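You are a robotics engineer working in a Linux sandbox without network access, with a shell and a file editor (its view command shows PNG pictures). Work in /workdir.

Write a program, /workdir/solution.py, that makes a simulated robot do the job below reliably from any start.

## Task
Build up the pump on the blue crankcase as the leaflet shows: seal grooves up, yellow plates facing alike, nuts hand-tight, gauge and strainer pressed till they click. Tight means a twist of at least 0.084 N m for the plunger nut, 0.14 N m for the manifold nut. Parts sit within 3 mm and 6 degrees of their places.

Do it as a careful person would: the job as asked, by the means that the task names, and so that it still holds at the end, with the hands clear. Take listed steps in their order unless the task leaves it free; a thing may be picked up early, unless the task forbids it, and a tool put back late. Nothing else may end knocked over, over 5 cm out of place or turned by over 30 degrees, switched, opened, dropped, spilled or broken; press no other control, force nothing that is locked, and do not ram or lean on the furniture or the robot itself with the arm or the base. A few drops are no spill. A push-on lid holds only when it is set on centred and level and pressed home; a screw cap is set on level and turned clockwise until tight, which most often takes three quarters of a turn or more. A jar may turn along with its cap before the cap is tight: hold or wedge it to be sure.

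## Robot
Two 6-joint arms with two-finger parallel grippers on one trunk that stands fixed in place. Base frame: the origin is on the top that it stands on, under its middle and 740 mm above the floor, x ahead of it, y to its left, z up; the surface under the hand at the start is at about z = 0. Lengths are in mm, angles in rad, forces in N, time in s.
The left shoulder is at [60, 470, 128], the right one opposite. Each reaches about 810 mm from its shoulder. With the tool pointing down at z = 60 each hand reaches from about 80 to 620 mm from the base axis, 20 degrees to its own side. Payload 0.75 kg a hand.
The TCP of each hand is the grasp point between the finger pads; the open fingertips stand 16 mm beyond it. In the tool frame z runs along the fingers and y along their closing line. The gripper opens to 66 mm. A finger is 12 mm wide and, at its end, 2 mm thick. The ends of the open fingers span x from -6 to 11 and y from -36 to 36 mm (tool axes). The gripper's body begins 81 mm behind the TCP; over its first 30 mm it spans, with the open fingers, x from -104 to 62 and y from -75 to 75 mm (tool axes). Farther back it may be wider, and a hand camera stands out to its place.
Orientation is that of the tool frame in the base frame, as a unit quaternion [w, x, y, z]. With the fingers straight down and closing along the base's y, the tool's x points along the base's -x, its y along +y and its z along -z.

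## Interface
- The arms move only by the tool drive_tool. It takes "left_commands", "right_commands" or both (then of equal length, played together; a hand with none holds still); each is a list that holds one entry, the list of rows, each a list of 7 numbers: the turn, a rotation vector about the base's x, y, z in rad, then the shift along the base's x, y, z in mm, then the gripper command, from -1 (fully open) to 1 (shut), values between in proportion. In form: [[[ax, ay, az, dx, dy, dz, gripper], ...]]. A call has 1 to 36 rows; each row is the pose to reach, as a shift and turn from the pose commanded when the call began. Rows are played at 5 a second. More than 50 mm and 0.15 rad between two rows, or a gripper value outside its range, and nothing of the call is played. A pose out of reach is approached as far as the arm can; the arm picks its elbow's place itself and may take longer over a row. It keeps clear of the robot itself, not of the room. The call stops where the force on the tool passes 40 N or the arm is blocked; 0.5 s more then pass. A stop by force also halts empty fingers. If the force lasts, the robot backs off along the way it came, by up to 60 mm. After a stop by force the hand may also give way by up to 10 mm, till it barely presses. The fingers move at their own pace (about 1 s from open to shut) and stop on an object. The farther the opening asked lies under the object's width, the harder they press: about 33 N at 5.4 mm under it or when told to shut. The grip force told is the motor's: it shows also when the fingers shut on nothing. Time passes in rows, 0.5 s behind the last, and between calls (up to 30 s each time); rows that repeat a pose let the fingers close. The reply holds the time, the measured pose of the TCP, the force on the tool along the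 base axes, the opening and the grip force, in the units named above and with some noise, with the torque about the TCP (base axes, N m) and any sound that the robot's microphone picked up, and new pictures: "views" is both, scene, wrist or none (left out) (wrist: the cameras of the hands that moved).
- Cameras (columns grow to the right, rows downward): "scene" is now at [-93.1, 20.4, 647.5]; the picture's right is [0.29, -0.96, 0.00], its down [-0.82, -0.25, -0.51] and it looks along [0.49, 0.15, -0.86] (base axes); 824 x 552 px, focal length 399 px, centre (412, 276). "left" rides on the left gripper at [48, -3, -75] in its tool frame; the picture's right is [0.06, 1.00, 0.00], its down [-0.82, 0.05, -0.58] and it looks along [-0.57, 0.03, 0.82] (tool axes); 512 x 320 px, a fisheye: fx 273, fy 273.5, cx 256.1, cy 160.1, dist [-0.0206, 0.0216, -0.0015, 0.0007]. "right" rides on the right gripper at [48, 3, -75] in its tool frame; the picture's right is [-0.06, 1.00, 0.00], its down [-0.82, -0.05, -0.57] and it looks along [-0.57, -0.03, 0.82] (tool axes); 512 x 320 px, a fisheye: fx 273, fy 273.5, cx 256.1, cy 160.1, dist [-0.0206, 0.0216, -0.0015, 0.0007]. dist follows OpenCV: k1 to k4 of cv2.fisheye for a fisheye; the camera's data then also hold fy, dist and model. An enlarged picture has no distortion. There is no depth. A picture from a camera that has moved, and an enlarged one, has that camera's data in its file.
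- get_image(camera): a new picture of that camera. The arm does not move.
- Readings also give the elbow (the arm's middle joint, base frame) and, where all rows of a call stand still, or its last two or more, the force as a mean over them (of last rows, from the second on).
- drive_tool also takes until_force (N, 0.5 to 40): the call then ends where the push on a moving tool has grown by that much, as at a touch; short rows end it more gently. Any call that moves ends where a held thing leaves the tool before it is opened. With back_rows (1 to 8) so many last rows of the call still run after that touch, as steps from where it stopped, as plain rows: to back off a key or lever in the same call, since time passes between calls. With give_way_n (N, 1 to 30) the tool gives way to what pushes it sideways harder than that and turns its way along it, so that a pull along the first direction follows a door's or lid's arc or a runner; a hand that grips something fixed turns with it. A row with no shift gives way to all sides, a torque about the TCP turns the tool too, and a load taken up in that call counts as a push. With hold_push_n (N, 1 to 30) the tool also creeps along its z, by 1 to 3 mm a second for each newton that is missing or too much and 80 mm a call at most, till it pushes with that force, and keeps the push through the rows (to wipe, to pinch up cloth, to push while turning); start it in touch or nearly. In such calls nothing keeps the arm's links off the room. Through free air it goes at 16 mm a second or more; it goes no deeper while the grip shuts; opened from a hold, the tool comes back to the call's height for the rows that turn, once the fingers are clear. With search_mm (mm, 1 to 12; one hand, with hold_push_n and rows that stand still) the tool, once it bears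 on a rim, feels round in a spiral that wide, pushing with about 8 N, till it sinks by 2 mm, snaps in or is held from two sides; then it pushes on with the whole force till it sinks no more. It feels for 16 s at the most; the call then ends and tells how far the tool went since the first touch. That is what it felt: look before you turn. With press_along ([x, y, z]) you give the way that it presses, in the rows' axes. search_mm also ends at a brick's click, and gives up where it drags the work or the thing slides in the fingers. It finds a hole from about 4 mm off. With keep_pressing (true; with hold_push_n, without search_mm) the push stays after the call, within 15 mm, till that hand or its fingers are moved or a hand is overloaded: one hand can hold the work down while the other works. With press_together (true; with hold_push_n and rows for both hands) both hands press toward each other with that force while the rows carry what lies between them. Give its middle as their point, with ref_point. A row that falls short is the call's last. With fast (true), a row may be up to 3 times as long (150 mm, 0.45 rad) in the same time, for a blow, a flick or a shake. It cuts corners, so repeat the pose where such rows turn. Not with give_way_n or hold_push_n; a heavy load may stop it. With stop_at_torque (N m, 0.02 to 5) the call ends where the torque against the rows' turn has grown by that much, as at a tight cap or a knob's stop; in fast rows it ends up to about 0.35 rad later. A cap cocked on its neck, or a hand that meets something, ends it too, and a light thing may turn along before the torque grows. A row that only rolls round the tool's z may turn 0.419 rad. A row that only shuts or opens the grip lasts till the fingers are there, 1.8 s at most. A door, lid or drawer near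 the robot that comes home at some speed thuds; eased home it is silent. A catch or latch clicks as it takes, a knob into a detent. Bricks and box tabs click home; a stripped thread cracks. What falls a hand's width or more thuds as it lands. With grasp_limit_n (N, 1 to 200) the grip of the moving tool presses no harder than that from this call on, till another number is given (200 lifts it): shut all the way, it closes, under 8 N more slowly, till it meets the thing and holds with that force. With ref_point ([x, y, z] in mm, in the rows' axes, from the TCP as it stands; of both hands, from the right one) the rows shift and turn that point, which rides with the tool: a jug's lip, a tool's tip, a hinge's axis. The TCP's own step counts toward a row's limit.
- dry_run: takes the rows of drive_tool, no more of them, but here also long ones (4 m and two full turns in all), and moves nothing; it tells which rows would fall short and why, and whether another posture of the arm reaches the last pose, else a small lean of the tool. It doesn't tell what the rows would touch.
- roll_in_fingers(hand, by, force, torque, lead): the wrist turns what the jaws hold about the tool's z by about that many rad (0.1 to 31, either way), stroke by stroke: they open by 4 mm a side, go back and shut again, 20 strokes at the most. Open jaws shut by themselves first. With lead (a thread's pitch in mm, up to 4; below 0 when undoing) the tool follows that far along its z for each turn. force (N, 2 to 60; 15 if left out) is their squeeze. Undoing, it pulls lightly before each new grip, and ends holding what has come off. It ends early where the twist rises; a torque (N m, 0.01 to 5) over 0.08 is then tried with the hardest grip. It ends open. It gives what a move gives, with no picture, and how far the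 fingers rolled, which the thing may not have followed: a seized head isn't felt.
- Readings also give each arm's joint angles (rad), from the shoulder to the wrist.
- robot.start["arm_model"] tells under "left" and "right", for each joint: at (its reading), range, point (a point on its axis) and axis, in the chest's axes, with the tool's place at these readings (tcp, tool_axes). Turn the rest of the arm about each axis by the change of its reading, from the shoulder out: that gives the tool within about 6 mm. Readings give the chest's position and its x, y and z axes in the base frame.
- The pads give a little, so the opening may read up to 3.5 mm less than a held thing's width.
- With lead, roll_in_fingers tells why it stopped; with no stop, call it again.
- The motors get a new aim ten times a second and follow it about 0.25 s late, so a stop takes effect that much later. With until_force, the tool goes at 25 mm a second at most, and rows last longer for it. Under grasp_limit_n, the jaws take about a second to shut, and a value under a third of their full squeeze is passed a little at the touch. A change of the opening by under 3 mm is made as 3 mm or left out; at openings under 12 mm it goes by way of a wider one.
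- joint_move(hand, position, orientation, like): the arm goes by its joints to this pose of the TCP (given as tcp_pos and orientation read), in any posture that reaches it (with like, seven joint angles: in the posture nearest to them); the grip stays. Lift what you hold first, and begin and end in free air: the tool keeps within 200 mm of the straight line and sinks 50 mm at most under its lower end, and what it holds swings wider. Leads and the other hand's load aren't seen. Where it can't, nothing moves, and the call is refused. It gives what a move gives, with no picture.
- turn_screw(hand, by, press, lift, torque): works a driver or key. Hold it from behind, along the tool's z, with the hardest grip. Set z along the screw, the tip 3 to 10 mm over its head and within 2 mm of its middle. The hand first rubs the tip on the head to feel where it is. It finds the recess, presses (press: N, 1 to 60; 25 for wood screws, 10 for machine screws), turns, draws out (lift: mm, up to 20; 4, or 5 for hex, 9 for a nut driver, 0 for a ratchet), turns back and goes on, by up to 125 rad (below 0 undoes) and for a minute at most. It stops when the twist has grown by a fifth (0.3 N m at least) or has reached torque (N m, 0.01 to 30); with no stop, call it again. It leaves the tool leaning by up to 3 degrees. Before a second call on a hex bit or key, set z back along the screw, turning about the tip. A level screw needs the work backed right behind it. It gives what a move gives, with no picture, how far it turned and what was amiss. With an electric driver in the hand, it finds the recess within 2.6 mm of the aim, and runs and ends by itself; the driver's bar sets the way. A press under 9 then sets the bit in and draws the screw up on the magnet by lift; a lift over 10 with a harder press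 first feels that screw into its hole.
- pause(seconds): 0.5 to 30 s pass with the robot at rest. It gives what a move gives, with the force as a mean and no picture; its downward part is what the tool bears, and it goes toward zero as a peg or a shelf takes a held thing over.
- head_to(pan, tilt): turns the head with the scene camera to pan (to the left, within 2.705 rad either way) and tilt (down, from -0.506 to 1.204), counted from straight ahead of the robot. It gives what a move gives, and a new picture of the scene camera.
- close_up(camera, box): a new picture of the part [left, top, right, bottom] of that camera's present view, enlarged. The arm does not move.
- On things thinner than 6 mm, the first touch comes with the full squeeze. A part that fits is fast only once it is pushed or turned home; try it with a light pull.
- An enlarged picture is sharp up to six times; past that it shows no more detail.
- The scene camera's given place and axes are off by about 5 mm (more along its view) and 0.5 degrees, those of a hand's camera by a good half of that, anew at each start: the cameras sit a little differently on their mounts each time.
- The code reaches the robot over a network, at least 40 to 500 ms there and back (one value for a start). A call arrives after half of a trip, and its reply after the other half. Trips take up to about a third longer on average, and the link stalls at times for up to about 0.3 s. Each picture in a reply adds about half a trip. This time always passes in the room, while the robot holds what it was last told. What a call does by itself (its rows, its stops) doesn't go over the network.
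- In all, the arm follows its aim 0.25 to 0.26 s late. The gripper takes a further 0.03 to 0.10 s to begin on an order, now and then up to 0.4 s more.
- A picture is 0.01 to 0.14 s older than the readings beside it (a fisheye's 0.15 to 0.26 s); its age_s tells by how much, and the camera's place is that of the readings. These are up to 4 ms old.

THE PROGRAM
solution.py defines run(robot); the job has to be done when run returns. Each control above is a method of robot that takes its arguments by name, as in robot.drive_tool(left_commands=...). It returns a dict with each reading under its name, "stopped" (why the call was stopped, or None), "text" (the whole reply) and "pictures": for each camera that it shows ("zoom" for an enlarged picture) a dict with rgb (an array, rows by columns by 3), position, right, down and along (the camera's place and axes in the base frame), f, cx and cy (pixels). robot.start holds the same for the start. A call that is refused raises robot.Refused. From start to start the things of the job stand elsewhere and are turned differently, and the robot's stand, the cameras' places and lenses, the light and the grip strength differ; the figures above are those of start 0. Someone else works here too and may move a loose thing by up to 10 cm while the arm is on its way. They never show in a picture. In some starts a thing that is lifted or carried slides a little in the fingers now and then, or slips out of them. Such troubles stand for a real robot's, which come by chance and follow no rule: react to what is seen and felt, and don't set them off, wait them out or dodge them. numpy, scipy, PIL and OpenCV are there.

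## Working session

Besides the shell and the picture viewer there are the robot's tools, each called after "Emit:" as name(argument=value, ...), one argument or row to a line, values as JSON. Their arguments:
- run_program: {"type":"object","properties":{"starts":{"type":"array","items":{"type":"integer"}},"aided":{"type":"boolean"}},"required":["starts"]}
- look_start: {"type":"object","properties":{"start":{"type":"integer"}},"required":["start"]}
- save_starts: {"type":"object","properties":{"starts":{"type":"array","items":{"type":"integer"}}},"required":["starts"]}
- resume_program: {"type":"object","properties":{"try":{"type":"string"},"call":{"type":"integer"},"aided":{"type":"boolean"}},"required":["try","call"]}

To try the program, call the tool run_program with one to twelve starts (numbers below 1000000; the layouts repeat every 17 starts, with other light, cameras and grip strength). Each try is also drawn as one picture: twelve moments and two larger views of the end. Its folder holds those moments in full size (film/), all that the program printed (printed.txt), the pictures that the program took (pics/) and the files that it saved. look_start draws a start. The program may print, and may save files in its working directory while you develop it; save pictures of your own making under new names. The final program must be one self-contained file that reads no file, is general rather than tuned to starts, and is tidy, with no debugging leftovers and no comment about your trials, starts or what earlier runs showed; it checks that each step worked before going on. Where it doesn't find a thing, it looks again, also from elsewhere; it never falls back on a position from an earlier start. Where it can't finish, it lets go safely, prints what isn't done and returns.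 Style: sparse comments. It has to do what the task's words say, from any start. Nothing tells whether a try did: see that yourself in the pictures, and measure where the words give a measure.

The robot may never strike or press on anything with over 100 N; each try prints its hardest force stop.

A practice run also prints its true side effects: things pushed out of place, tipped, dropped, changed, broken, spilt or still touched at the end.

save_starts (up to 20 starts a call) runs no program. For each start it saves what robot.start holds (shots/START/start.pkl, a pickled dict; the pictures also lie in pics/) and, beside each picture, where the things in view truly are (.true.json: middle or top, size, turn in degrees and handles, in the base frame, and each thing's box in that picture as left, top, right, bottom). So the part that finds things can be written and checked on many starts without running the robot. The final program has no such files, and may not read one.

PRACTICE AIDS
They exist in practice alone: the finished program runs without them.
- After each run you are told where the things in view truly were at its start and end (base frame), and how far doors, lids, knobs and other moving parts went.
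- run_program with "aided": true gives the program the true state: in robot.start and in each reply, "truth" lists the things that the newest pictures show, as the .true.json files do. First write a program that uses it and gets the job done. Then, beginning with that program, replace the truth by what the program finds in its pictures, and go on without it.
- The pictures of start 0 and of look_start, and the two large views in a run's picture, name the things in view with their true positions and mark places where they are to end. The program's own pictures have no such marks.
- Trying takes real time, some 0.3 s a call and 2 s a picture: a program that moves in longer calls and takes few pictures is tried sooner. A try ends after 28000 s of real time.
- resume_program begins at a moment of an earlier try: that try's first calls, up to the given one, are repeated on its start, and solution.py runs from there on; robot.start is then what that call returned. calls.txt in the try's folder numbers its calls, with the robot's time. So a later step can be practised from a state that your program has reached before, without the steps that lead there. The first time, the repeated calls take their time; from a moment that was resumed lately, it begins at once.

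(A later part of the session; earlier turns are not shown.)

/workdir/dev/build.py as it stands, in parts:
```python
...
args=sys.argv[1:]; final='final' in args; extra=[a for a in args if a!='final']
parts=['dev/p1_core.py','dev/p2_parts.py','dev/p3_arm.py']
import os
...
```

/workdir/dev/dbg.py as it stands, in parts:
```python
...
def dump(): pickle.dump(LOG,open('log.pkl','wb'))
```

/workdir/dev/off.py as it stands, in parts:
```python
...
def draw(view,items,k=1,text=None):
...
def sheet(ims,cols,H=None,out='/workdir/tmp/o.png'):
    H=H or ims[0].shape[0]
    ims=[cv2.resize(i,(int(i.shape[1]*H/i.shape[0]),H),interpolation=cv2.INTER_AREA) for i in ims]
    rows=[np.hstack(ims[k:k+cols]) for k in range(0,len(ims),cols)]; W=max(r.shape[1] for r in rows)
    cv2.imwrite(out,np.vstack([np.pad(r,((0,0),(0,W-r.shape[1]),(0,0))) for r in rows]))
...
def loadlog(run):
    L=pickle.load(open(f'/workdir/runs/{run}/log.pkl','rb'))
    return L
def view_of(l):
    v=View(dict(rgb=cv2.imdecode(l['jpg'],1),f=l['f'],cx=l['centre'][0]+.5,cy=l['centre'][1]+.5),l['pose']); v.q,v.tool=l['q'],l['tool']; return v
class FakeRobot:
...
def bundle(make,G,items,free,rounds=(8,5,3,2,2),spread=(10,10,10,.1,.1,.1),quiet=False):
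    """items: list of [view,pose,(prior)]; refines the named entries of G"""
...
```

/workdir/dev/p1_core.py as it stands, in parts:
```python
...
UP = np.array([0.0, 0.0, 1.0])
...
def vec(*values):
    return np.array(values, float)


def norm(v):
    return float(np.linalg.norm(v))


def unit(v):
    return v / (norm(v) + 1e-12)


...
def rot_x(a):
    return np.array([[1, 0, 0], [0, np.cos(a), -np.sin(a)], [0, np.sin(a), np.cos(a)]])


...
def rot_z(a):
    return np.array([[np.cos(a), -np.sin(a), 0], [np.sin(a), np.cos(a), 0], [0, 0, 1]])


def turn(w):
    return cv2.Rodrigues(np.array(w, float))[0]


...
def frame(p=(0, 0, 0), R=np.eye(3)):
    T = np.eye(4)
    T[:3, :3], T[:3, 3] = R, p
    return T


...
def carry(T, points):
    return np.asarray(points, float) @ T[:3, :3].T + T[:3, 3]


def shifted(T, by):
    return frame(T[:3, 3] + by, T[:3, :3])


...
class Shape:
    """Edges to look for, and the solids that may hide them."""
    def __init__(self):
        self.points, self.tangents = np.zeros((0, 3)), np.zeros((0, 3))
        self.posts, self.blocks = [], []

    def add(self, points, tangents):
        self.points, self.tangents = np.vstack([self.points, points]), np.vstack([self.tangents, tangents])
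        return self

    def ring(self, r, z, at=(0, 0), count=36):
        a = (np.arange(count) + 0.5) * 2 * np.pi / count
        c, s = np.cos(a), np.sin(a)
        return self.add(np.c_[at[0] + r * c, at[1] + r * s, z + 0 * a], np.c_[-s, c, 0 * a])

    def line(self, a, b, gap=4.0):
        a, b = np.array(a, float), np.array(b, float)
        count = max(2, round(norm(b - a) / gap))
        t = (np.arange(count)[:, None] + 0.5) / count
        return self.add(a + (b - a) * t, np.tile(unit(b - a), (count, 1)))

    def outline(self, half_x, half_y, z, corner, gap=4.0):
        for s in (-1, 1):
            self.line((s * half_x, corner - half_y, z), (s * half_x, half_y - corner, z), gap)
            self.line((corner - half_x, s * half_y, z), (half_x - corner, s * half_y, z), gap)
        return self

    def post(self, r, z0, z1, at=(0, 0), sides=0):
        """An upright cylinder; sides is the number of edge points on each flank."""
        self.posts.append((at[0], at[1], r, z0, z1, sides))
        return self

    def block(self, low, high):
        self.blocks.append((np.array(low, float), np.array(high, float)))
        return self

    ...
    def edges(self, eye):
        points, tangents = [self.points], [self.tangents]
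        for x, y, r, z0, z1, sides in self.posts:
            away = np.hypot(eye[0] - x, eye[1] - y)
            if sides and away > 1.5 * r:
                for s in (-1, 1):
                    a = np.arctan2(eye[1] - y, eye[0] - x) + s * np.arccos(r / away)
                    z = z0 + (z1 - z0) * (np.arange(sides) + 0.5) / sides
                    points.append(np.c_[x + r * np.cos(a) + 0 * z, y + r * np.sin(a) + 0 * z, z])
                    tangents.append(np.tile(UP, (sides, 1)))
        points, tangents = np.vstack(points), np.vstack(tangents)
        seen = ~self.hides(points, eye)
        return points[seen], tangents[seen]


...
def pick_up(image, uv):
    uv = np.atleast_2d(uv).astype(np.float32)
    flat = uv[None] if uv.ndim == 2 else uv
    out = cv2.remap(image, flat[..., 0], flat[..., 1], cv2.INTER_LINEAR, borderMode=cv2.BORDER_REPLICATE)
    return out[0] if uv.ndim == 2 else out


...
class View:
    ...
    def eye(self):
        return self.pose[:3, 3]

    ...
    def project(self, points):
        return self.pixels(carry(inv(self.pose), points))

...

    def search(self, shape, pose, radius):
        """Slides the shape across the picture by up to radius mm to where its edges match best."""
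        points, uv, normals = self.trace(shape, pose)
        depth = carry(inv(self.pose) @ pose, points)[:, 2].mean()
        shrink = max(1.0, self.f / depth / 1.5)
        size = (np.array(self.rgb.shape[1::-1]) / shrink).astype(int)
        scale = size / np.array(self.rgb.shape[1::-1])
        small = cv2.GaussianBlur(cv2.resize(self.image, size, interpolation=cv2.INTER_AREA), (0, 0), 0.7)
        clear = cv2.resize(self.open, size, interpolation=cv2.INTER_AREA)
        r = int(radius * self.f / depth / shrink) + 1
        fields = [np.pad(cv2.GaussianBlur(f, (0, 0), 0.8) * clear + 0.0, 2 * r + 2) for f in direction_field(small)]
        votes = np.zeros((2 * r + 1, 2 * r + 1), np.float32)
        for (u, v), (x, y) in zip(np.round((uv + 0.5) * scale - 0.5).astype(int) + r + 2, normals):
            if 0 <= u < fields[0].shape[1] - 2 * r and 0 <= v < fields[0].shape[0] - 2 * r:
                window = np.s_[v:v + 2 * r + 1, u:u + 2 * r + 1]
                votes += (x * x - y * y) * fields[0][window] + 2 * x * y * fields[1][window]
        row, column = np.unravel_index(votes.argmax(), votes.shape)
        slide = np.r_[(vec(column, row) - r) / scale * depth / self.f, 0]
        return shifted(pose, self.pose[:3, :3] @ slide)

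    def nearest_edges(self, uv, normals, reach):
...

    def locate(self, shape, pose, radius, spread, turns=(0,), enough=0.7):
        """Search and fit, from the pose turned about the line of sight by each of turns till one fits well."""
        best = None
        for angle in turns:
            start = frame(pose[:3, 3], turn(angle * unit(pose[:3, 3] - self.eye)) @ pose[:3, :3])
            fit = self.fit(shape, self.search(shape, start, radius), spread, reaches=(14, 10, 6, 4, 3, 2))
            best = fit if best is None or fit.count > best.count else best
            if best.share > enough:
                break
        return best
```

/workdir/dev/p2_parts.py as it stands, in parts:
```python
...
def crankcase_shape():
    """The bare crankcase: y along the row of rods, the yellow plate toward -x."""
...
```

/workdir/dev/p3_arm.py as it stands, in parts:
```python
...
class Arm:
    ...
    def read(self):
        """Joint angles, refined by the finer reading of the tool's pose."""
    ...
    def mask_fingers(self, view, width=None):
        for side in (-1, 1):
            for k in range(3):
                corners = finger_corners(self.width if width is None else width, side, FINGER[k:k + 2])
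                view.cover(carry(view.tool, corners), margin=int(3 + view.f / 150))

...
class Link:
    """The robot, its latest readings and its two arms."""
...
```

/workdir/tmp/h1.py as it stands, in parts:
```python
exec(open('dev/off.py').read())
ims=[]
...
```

View /workdir/tmp/o.png

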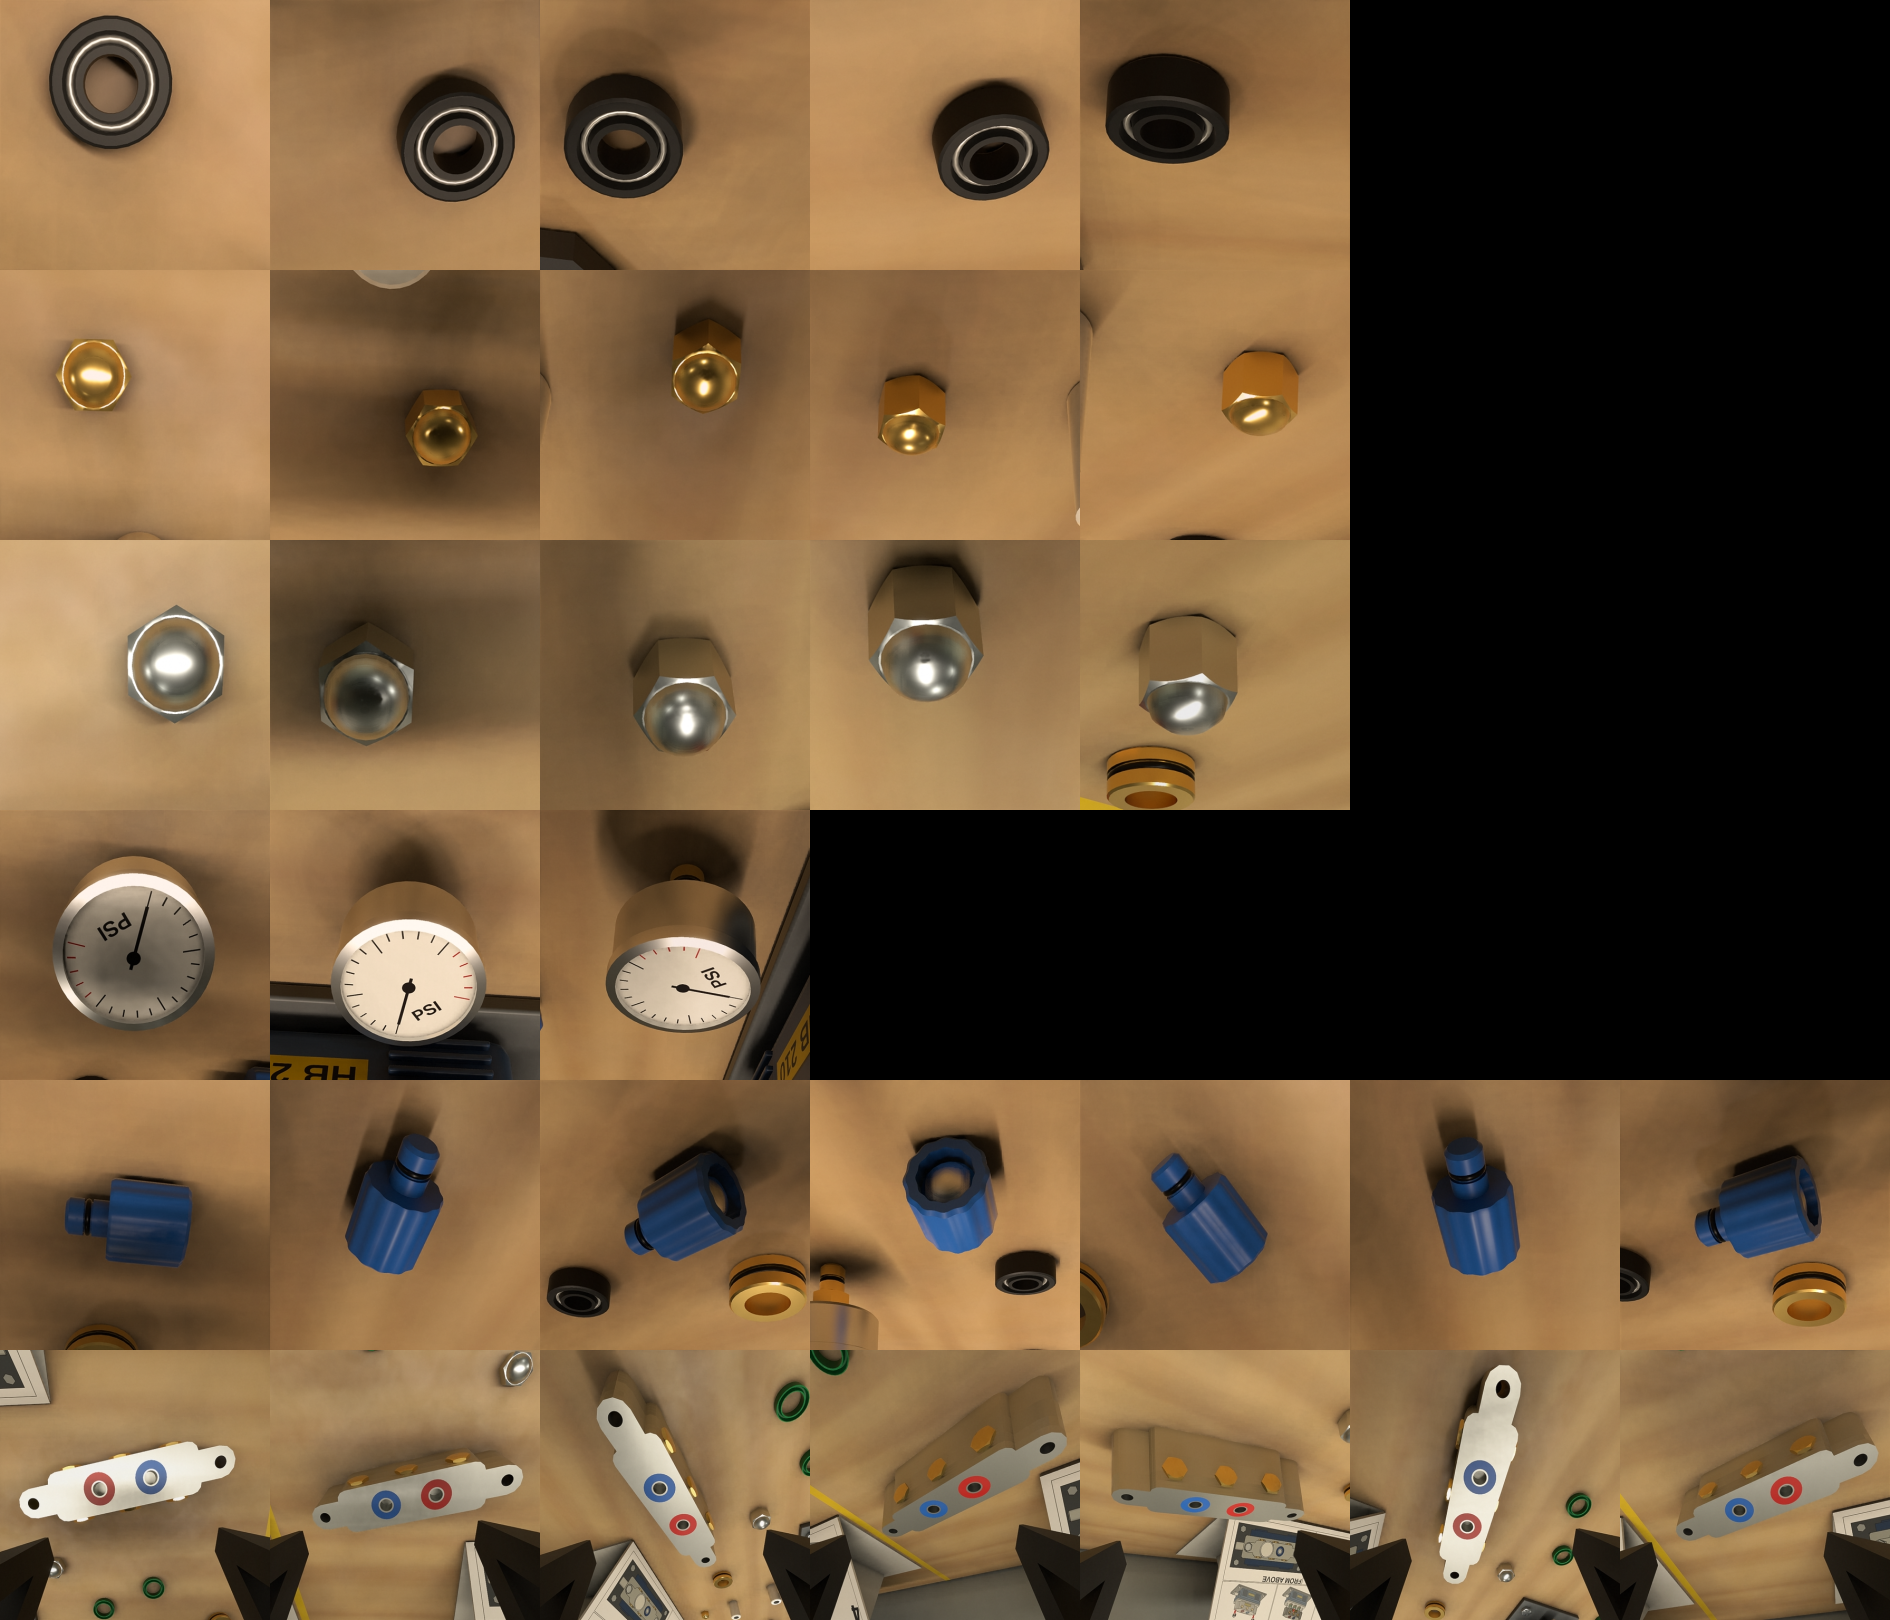

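```bash
cd /workdir && cat > tmp/rz.py <<'EOF'
exec(open('dev/off.py').read())
L=loadlog('013_start0'); ims=[]; poses={}; ov=[]
simple=dict(oil=(12,9,7.5),water=(12,9.3,9),housing=(14,12,8.2),plunger=(8,30,4.2),gauge=(20,45,17),nut=(6.2,8,0),cap=(8,11,0))
for name,(R,H,r2) in simple.items():
    sh=Shape().ring(R,H-.3).post(R,0 if name!='gauge' else 22,H-.5,sides=4)
    if r2: sh.ring(r2,H)
    if name in('oil','water','housing','plunger'): sh.ring(R,0)
    its=[]
    for l in L:
        if l['tag']!=name: continue
        v=view_of(l); P=l['P']*[1,1,0]; f=v.locate(sh,frame(P),22,(3,3,.5,.002,.002,.002)); its.append([v,f.pose,l['P']]); 
    for P0 in {tuple(i[2]) for i in its}:
        g=[i for i in its if tuple(i[2])==P0]; 
        A=sum(np.eye(3)-np.outer(*[unit(i[1][:3,3]+UP*H-i[0].eye)]*2) for i in g); b=sum((np.eye(3)-np.outer(*[unit(i[1][:3,3]+UP*H-i[0].eye)]*2))@i[0].eye for i in g)
        X=np.linalg.solve(A,b); print(name,'top',X,[np.round(i[1][:3,3]+UP*H-X,1) for i in g])
    poses[name]=[(i[1]) for i in its]
    rs=np.arange(2,R+2.5,.1); zs=np.arange(-2 if name!='gauge' else 30,H+6,.1); a=np.arange(48)*2*np.pi/48
    M=np.zeros((len(zs),len(rs)))
    for v,pose,_ in its:
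        gx,gy=cv2.Sobel(v.image,-1,1,0),cv2.Sobel(v.image,-1,0,1)
        for ang in a:
            Pn=np.stack(np.broadcast_arrays(rs[None]*np.cos(ang),rs[None]*np.sin(ang),zs[:,None]),-1); uv=v.project(carry(pose,Pn))
            t=v.project(carry(pose,Pn+.01*vec(-np.sin(ang),np.cos(ang),0)))-uv; t/=np.linalg.norm(t,axis=2,keepdims=True)
            g=np.linalg.norm(pick_up(gx,uv)*t[...,1:]-pick_up(gy,uv)*t[...,:1],axis=2); M+=np.minimum(g,.35)
    M/=len(its)*48*.35
    from scipy.ndimage import maximum_filter
    pk=np.argwhere((M==maximum_filter(M,(9,5)))&(M>.42*M.max())); print('   ',[(round(rs[j],1),round(zs[i],1),round(M[i,j],2)) for i,j in sorted(pk,key=lambda p:-M[p[0],p[1]])[:12]].__repr__().replace('np.float64',''))
pickle.dump(poses,open('tmp/rz.pkl','wb'))
EOF
python tmp/rz.py
```

```text
oil top [126.67 349.6    7.08] [array([ 0.9, -0. , -2.3]), array([-3. , -0.6,  2.9]), array([ 0.6, -0.2,  1.1]), array([-4.2, -1. ,  5.1]), array([-4.6, -0. , -2.7])]
    [((7.8), (8.0), (0.84)), ((7.2), (9.5), (0.8)), ((7.4), (11.8), (0.68)), ((7.7), (9.0), (0.68)), ((7.6), (10.6), (0.65)), ((8.0), (10.8), (0.65)), ((8.4), (11.4), (0.65)), ((11.9), (8.4), (0.65)), ((8.6), (10.3), (0.65)), ((8.0), (11.8), (0.65)), ((9.3), (9.1), (0.64)), ((5.4), (9.3), (0.63))]
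water top [328.48 -37.9    5.63] [array([-0.2,  0.3,  2.3]), array([-1.4, -0.4,  6.3]), array([ 1.8, -2.8,  5.9]), array([-0.8, -1. , -0.4]), array([-2.2, -0.5,  0.4])]
    [((11.4), (9.3), (0.89)), ((8.9), (9.3), (0.87)), ((8.2), (8.6), (0.85)), ((12.0), (8.6), (0.75)), ((11.6), (8.1), (0.69)), ((8.3), (9.9), (0.64)), ((9.6), (6.8), (0.63)), ((9.5), (7.8), (0.61)), ((10.5), (6.6), (0.59)), ((8.3), (7.2), (0.58)), ((10.5), (7.9), (0.57)), ((10.5), (10.4), (0.56))]
housing top [437.18 111.74   9.55] [array([ 0. , -0. ,  0.2]), array([-1.3, -3.2,  6.2]), array([ 0.1, -2.3, -3.8]), array([-0.1,  0.7, -0.5]), array([ 1.2, -3.1, -1. ])]
housing top [ 303.12 -175.77    9.25] [array([-0.1, -0.2,  0.8]), array([-1.4, -0.7,  6.1]), array([ 2.2, -2.3,  3.7]), array([-0.5, -1.4, -1.6]), array([-2.1, -4.4, -2.4])]
    [((8.4), (12.0), (0.71)), ((13.3), (12.1), (0.61)), ((14.0), (11.7), (0.53)), ((13.9), (6.6), (0.52)), ((14.1), (4.7), (0.52)), ((13.6), (10.8), (0.49)), ((8.4), (0.8), (0.48)), ((14.3), (8.6), (0.42)), ((14.2), (9.2), (0.41)), ((14.7), (0.6), (0.41)), ((14.0), (0.0), (0.41)), ((13.7), (9.1), (0.39))]
plunger top [286.67 371.93  29.2 ] [array([ 0. ,  0.4, -0.6]), array([-1.8, -0.5,  2.5]), array([ 0.6, -3.9, -6. ]), array([-5.9, -6.8, -7. ]), array([ 1. , -1.3, -0.2])]
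    [((4.2), (30.0), (0.8)), ((8.0), (29.6), (0.6)), ((7.3), (30.1), (0.56)), ((8.1), (28.0), (0.45)), ((4.1), (32.5), (0.36)), ((7.3), (28.6), (0.36)), ((4.3), (26.7), (0.35)), ((7.2), (31.7), (0.35)), ((7.4), (27.5), (0.34))]
gauge top [199.97 194.61  39.6 ] [array([1.4, 0.3, 2.7]), array([-3.6, -0.4,  4.5]), array([-0.4,  2.6,  2. ])]
    [((20.0), (44.9), (0.87)), ((17.5), (45.2), (0.84)), ((2.0), (43.9), (0.82)), ((17.1), (43.6), (0.57)), ((16.7), (44.1), (0.55)), ((17.1), (46.5), (0.47)), ((17.3), (42.5), (0.42)), ((17.6), (42.4), (0.42)), ((18.2), (42.0), (0.4)), ((15.4), (47.0), (0.39)), ((18.6), (42.3), (0.39)), ((15.3), (47.5), (0.39))]
nut top [325.86 386.77   5.67] [array([ 0.5, -1.2, -0.2]), array([-1.1, -2.9,  5.8]), array([ -0.2,   0.7, -12.5]), array([ 1.6, -6. ,  5.5]), array([ 1.4, -5.7,  0.5])]
    [((6.2), (7.7), (0.66)), ((2.0), (7.6), (0.51)), ((2.1), (8.3), (0.5)), ((2.3), (6.3), (0.47)), ((2.0), (9.6), (0.44)), ((6.1), (10.0), (0.44)), ((6.8), (-1.5), (0.44)), ((6.4), (-2.0), (0.44)), ((2.0), (11.3), (0.43)), ((2.3), (3.4), (0.42)), ((3.6), (5.7), (0.42)), ((2.5), (4.5), (0.41))]
cap top [ 264.01 -118.75   11.78] [array([-0.1,  0.7, -1.6]), array([-0. , -0.5,  1.6]), array([-0.5,  4.8,  5.1]), array([ 2.9,  6.2, -3.5]), array([-7.8,  3.2,  2.5])]
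    [((3.2), (10.2), (0.46)), ((2.7), (10.6), (0.46)), ((8.0), (10.6), (0.45)), ((3.5), (11.5), (0.44)), ((8.7), (11.9), (0.44)), ((9.2), (10.8), (0.43)), ((3.9), (12.6), (0.42)), ((3.2), (13.6), (0.42)), ((2.0), (13.6), (0.42)), ((3.5), (13.2), (0.42)), ((4.7), (12.1), (0.41)), ((2.0), (12.0), (0.4))]
```

```bash
cd /workdir && python - <<'EOF'
s=open('dev/p1_core.py').read()
s=s.replace("self.posts, self.blocks = [], []","self.posts, self.blocks, self.domes = [], [], []")
s=s.replace('''    def block(self, low, high):''','''    def hexagon(self, across, z0, z1):
        """A prism with flats toward +y and -y."""
        corners = [across / np.sqrt(3) * vec(np.cos(a), np.sin(a), 0) for a in np.arange(7) * np.pi / 3]
        for a, b in zip(corners, corners[1:]):
            self.line(a + z0 * UP, b + z0 * UP, across / 9).line(a + z0 * UP, a + (z1 - 0.7) * UP, (z1 - z0) / 5)
            self.line(a + (z1 - 0.35) * UP, b + (z1 - 0.35) * UP, across / 9)
        return self.post(across / 2, z0, z1 - 0.5)

    def dome(self, r, z, rise):
        self.domes.append((r, z, rise))
        return self.post(0.85 * r, z, z + 0.5 * rise).post(0.5 * r, z, z + 0.85 * rise)

    def block(self, low, high):''')
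s=s.replace('''        points, tangents = np.vstack(points), np.vstack(tangents)
        seen =''','''        for r, z, rise in self.domes:
            way = unit((eye - z * UP) / (r, r, rise))
            side = unit(np.cross(way, UP))
            a = np.linspace(0.25, np.pi - 0.25, 14)[:, None]
            points.append((np.cos(a) * side + np.sin(a) * np.cross(side, way)) * (r, r, rise) + z * UP)
            tangents.append((np.cos(a) * np.cross(side, way) - np.sin(a) * side) * (r, r, rise))
        points, tangents = np.vstack(points), np.vstack(tangents)
        seen =''')
s=s.replace('''        return shifted(pose, self.pose[:3, :3] @ slide)
''','''        slide, sight = self.pose[:3, :3] @ slide, carry(pose, points).mean(0) - self.eye
        return shifted(pose, slide if plane is None else slide - (sight + slide) * (slide @ plane) / ((sight + slide) @ plane))
''')
s=s.replace('''    def search(self, shape, pose, radius):
        """Slides the shape across the picture by up to radius mm to where its edges match best."""''','''    def search(self, shape, pose, radius, plane=None):
        """Slides the shape by up to radius mm, square to plane or to the view, to where its edges match best."""''')
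s=s.replace("def locate(self, shape, pose, radius, spread, turns=(0,), enough=0.7):","def locate(self, shape, pose, radius, spread, turns=(0,), enough=0.7, plane=None):")
s=s.replace('''"""Search and fit, from the pose turned about the line of sight by each of turns till one fits well."""''','''"""Search and fit, from the pose turned (about plane or the view) by each of turns till one fits well."""''')
s=s.replace('''            start = frame(pose[:3, 3], turn(angle * unit(pose[:3, 3] - self.eye)) @ pose[:3, :3])
            fit = self.fit(shape, self.search(shape, start, radius), spread''','''            axis = unit(pose[:3, 3] - self.eye) if plane is None else plane
            start = frame(pose[:3, 3], turn(angle * axis) @ pose[:3, :3])
            fit = self.fit(shape, self.search(shape, start, radius, plane), spread''')
open('dev/p1_core.py','w').write(s)
EOF
cat > tmp/ba4.py <<'EOF'
exec(open('dev/off.py').read())
L=loadlog('013_start0')
M=dict(
oil=(lambda g:Shape().ring(12,g['z1']).ring(g['r2'],9).ring(g['r3'],g['z3'],count=24).ring(12,g['z0']).ring(g['s1'],g['zs']).ring(g['s2'],g['zs']).post(12,0,8.4,sides=4),dict(z1=8.5,r2=9.3,r3=5.4,z3=9,z0=.3,s1=7.2,s2=7.9,zs=8.4)),
water=(lambda g:Shape().ring(12,g['z1']).ring(g['r1'],9.3).ring(g['r2'],g['z2']).ring(g['r3'],g['z2']).ring(12,g['z0']).post(12,0,8.4,sides=4),dict(z1=9,r1=11.3,r2=8.9,r3=8.2,z2=9.3,z0=.2)),
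housing=(lambda g:Shape().ring(14,g['z1']).ring(g['r1'],12).ring(g['r2'],12).ring(14,g['o1']).ring(14,g['o2']).ring(14,g['z0']).post(14,0,11.3,sides=4),dict(z1=11.3,r1=13.3,r2=8.4,o1=6.6,o2=4.2,z0=.3)),
plunger=(lambda g:Shape().ring(8,g['z1']).ring(g['r1'],30).ring(g['r2'],30).ring(8,g['z0']).post(8,0,29.3,sides=10),dict(z1=29.3,r1=7.3,r2=4.2,z0=.3)),
gauge=(lambda g:Shape().ring(20,g['z1']).ring(g['r1'],45).ring(g['r2'],g['z2'],count=12).ring(g['r'],g['z0']).ring(20,g['z3']).post(g['r'],26,42,sides=8),dict(z1=44.5,r1=17.5,r2=2,z2=43.9,r=19,z0=25,z3=41)),
nut=(lambda g:Shape().hexagon(13,g['z0'],g['z1']).ring(g['r'],g['z1']).dome(g['r'],g['z1'],g['rise']),dict(z0=0,z1=8.6,r=6.1,rise=4)),
cap=(lambda g:Shape().hexagon(17,g['z0'],g['z1']).ring(g['r'],g['z1']).dome(g['r'],g['z1'],g['rise']),dict(z0=0,z1=12,r=8,rise=6)))
ims=[]
for name,(make,G) in M.items():
    its=[]
    for l in L:
        if l['tag']==name:
            v=view_of(l); f=v.locate(make(G),frame(l['P']*[1,1,0]-2*UP),22,(3,3,2,.002,.002,.3),turns=(0,.26,.52,.78) if name in('nut','cap') else (0,),enough=1,plane=UP); its.append([v,f.pose])
    print(name,end=' '); G=bundle(make,G,its,[k for k in G if not(k=='z0' and name in('nut','cap'))],rounds=(8,6,4,3,2,2),spread=(5,5,5,.001,.001,.3))
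    print('   ',[tuple(float(x) for x in np.round(i[1][:3,3],1)) for i in its])
    for v,p in its[1:5:2]+its[2:3]:
        u,w=np.clip(v.project(p[:3,3]+UP*(35 if name=='gauge' else 10)).astype(int),170,342); ims.append(draw(v,[(make(G),p,(0,255,0))])[w-170:w+170,u-170:u+170])
sheet(ims,6,320)
EOF
python tmp/ba4.py
```

```text
oil share 0.730 {'z1': (8.54, 0.03), 'r2': (9.42, 0.01), 'r3': (5.34, 0.01), 'z3': (8.95, 0.03), 'z0': (0.63, 0.05), 's1': (7.27, 0.02), 's2': (7.84, 0.01), 'zs': (8.3, 0.03)}
    [(127.3, 349.7, -0.5), (127.0, 349.7, -0.9), (126.1, 350.3, -2.5), (126.2, 349.1, -0.2), (126.2, 349.6, -1.8)]
water share 0.671 {'z1': (8.71, 0.03), 'r1': (11.38, 0.01), 'r2': (8.9, 0.01), 'r3': (8.09, 0.01), 'z2': (9.25, 0.03), 'z0': (0.82, 0.04)}
    [(328.2, -37.7, -0.3), (327.8, -37.9, -0.2), (330.1, -39.0, -0.3), (325.0, -36.5, -0.9), (326.9, -38.5, -3.6)]
housing share 0.842 {'z1': (11.25, 0.02), 'r1': (13.32, 0.01), 'r2': (8.35, 0.01), 'o1': (6.84, 0.03), 'o2': (3.98, 0.03), 'z0': (0.15, 0.03)}
    [(437.2, 111.7, -1.9), (437.1, 111.7, -2.6), (436.8, 110.9, -3.4), (436.8, 112.6, -2.5), (437.9, 109.8, -2.7), (303.0, -175.9, -1.7), (303.4, -176.2, -1.6), (304.7, -175.7, -2.6), (301.8, -176.3, -3.0), (302.1, -176.8, -3.2)]
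plunger share 0.836 {'z1': (28.96, 0.02), 'r1': (7.2, 0.01), 'r2': (4.23, 0.01), 'z0': (0.46, 0.07)}
    [(286.7, 372.3, -0.5), (285.1, 371.5, 0.9), (286.4, 372.0, -1.0), (286.8, 372.0, -1.0), (286.3, 372.6, 0.3)]
gauge share 0.722 {'z1': (44.46, 0.04), 'r1': (17.5, 0.02), 'r2': (1.73, 0.03), 'z2': (43.5, 0.05), 'r': (19.03, 0.03), 'z0': (26.38, 0.08), 'z3': (40.91, 0.07)}
    [(201.5, 194.9, -2.0), (197.5, 194.7, -2.1), (199.3, 197.9, -2.6)]
nut share 0.615 {'z1': (9.38, 0.05), 'r': (6.2, 0.01), 'rise': (2.2, 0.11)}
    [(326.3, 385.1, -2.2), (325.8, 384.6, -0.8), (326.1, 385.4, -0.2), (326.5, 384.2, -1.5), (325.2, 386.5, 0.9)]
cap share 0.386 {'z1': (12.44, 0.07), 'r': (8.18, 0.02), 'rise': (5.22, 0.09)}
    [(264.6, -119.4, 0.7), (264.6, -118.6, 1.2), (264.6, -117.0, 1.0), (265.7, -125.9, 5.9), (253.1, -109.5, 5.1)]
```

View /workdir/tmp/o.png

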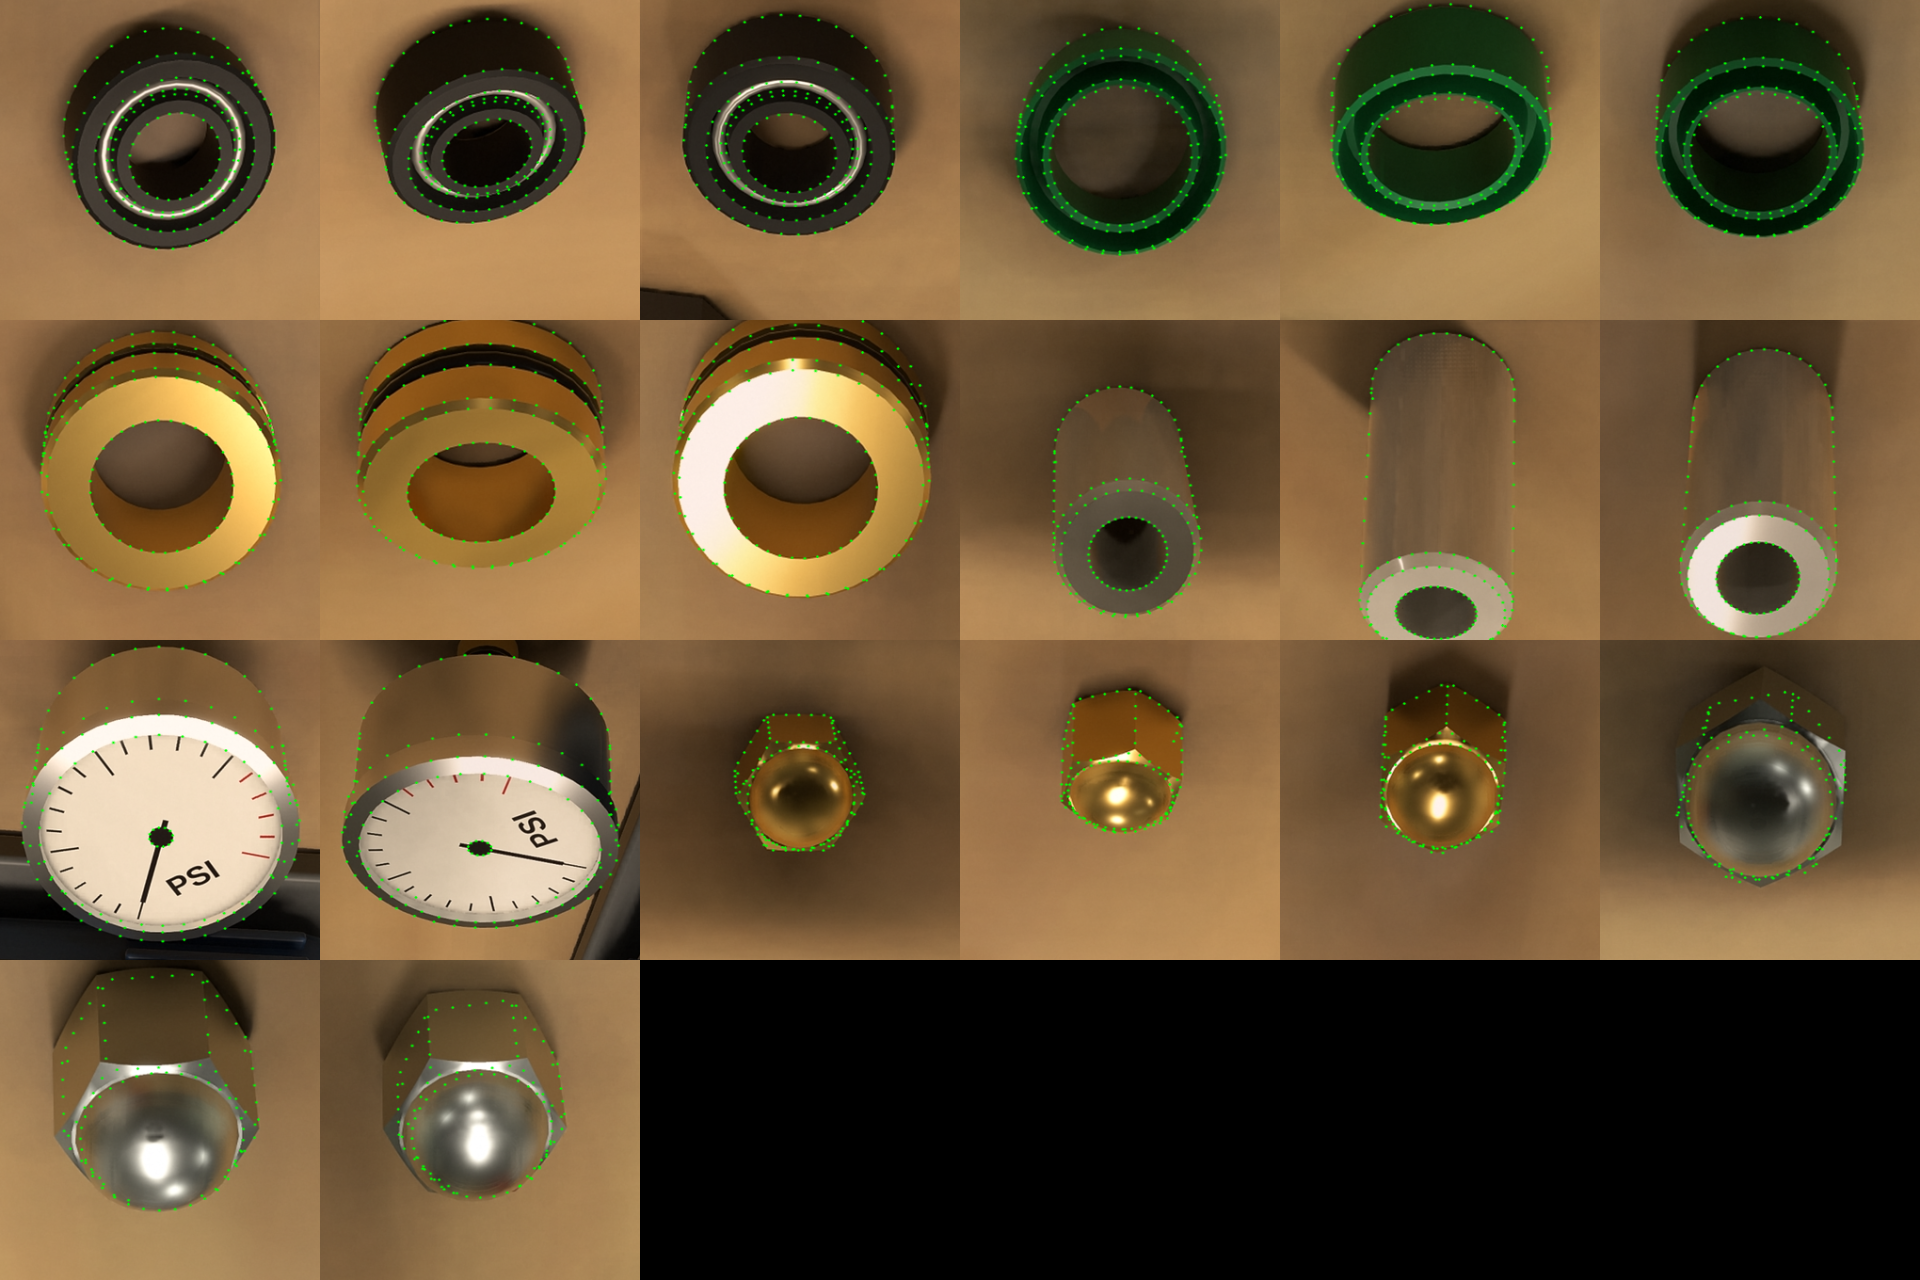

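```bash
cd /workdir && cat > tmp/ba5.py <<'EOF'
exec(open('dev/off.py').read())
L=loadlog('013_start0'); link=Link(FakeRobot())
def mani(g):
    s=Shape()
    for y in (-1,1):
        s.ring(g['rp'],52,(0,y*g['yp']),28).ring(g['ri'],52,(0,y*g['yp']),16).ring(g['rj'],52,(0,y*g['yp']),16).ring(g['rh'],52,(0,y*76),16)
        a=(np.arange(14)+.5)*np.pi/14; s.add(np.c_[g['re']*np.cos(a),y*(76+g['re']*np.sin(a)),52+0*a],np.c_[-np.sin(a),y*np.cos(a),0*a])
        s.line((y*g['hx'],-52,52),(y*g['hx'],52,52))
        for x in (-1,1): s.line((x*g['re'],y*65,52),(x*g['re'],y*76,52),3); s.line((x*g['hx'],-52*y,g['z0']),(x*g['hx'],0,g['z0']))
    return s.block((-17,-60,0),(17,60,52))
def strn(g):
    return Shape().ring(g['R'],g['z1']).ring(g['R']-.3,g['z2']).ring(g['ri'],g['z2']).ring(g['r'],.8).ring(g['r'],g['o1']).ring(g['r'],g['o2']).post(g['R'],13.5,33,sides=10).post(g['r'],0,13,sides=6)
M=dict(
cap=(lambda g:Shape().hexagon(19,g['z0'],g['z1']).ring(g['r'],g['z1']).dome(g['r'],g['z1'],g['rise']),dict(z0=0,z1=14,r=9,rise=6)),
manifold=(mani,dict(rp=12,yp=21,ri=5.3,rj=6.7,rh=4.5,re=11.5,hx=17,z0=0)),
strainer=(strn,dict(R=11.7,z1=13,z2=35,ri=8,r=5,o1=5,o2=7.5)))
ims=[]
for name,(make,G) in M.items():
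    its=[]
    for l in L:
        if l['tag']==name:
            v=view_of(l); v.tool is not None and link.arms[0].mask_fingers(v,66)
            if name=='cap': f=v.locate(make(G),frame(l['P']*[1,1,0]-2*UP),22,(3,3,2,.002,.002,.3),turns=(0,.26,.52,.78),enough=1,plane=UP)
            elif name=='manifold': f=v.locate(make(G),frame((461,-68,-2),rot_z(.17)),22,(3,3,2,.002,.002,.3),turns=(0,.03,-.03),enough=1,plane=UP)
            else: f=v.locate(make(G),frame((140,156,10),rot_x(np.pi/2)),22,(3,2,3,.03,.3,.001),turns=np.arange(-.5,.51,.1),enough=1,plane=UP)
            its.append([v,f.pose])
    print(name,end=' '); G=bundle(make,G,its,[k for k in G if not(k=='z0' and name in('nut','cap') or k=='R')],rounds=(12,8,6,4,3,2,2),spread=(5,5,5,.001,.001,.3) if name!='strainer' else (5,5,5,.02,.1,.001))
    print('   ',[tuple(float(x) for x in np.round(i[1][:3,3],1)) for i in its], [np.round(i[1][:3,2],2) for i in its] if name=='strainer' else '')
    for v,p in its[1:5]: ims.append(draw(v,[(make(G),p,(0,255,0))]))
sheet(ims,4,460)
def make(g):
    s=crankcase_shape(); s.outline(50,115,g['z'],4,gap=6); return s
its=[[view_of(l),l['fit']] for l in L if l['tag']=='pump' and l['share']>.8]
for v,_ in its: link.arms[0].mask_fingers(v,66)
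bundle(make,dict(z=-1),its,['z'],rounds=(3,3,2,2))
EOF
python tmp/ba5.py
```

```text
cap share 0.603 {'z1': (13.76, 0.06), 'r': (8.92, 0.02), 'rise': (5.53, 0.11)}
    [(264.2, -118.6, -2.9), (264.6, -118.5, -2.4), (264.0, -118.2, -1.9), (266.2, -120.2, -1.3), (262.5, -119.4, -3.2)] 
manifold share 0.954 {'rp': (12.39, 0.02), 'yp': (21.03, 0.02), 'ri': (5.05, 0.03), 'rj': (6.42, 0.03), 'rh': (4.39, 0.03), 're': (11.41, 0.03), 'hx': (19.08, 0.03), 'z0': (-0.08, 0.11)}
    [(461.9, -67.3, -0.7), (462.0, -67.4, -1.1), (463.6, -67.7, -0.4), (460.7, -67.5, -1.6), (463.5, -67.3, -0.9), (465.2, -65.1, 3.3), (461.8, -66.9, -1.1), (462.1, -66.6, -0.8)] 
strainer share 0.638 {'z1': (13.1, 0.05), 'z2': (35.54, 0.07), 'ri': (7.93, 0.03), 'r': (5.24, 0.02), 'o1': (5.94, 0.04), 'o2': (7.61, 0.04)}
    [(135.8, 157.4, 4.3), (138.8, 154.2, 1.7), (133.0, 163.0, 2.9), (139.0, 166.3, 3.6), (135.3, 156.5, -0.3), (136.1, 153.5, 1.1), (132.3, 161.0, 3.5)] [array([ 0.05, -0.99,  0.12]), array([-0.01, -1.  , -0.03]), array([-0.03, -1.  , -0.02]), array([-0.01, -1.  , -0.01]), array([-0.01, -1.  ,  0.01]), array([-0.01, -1.  ,  0.02]), array([-0.03, -1.  , -0.02])]
share 0.962 {'z': (0.81, 0.56)}
```

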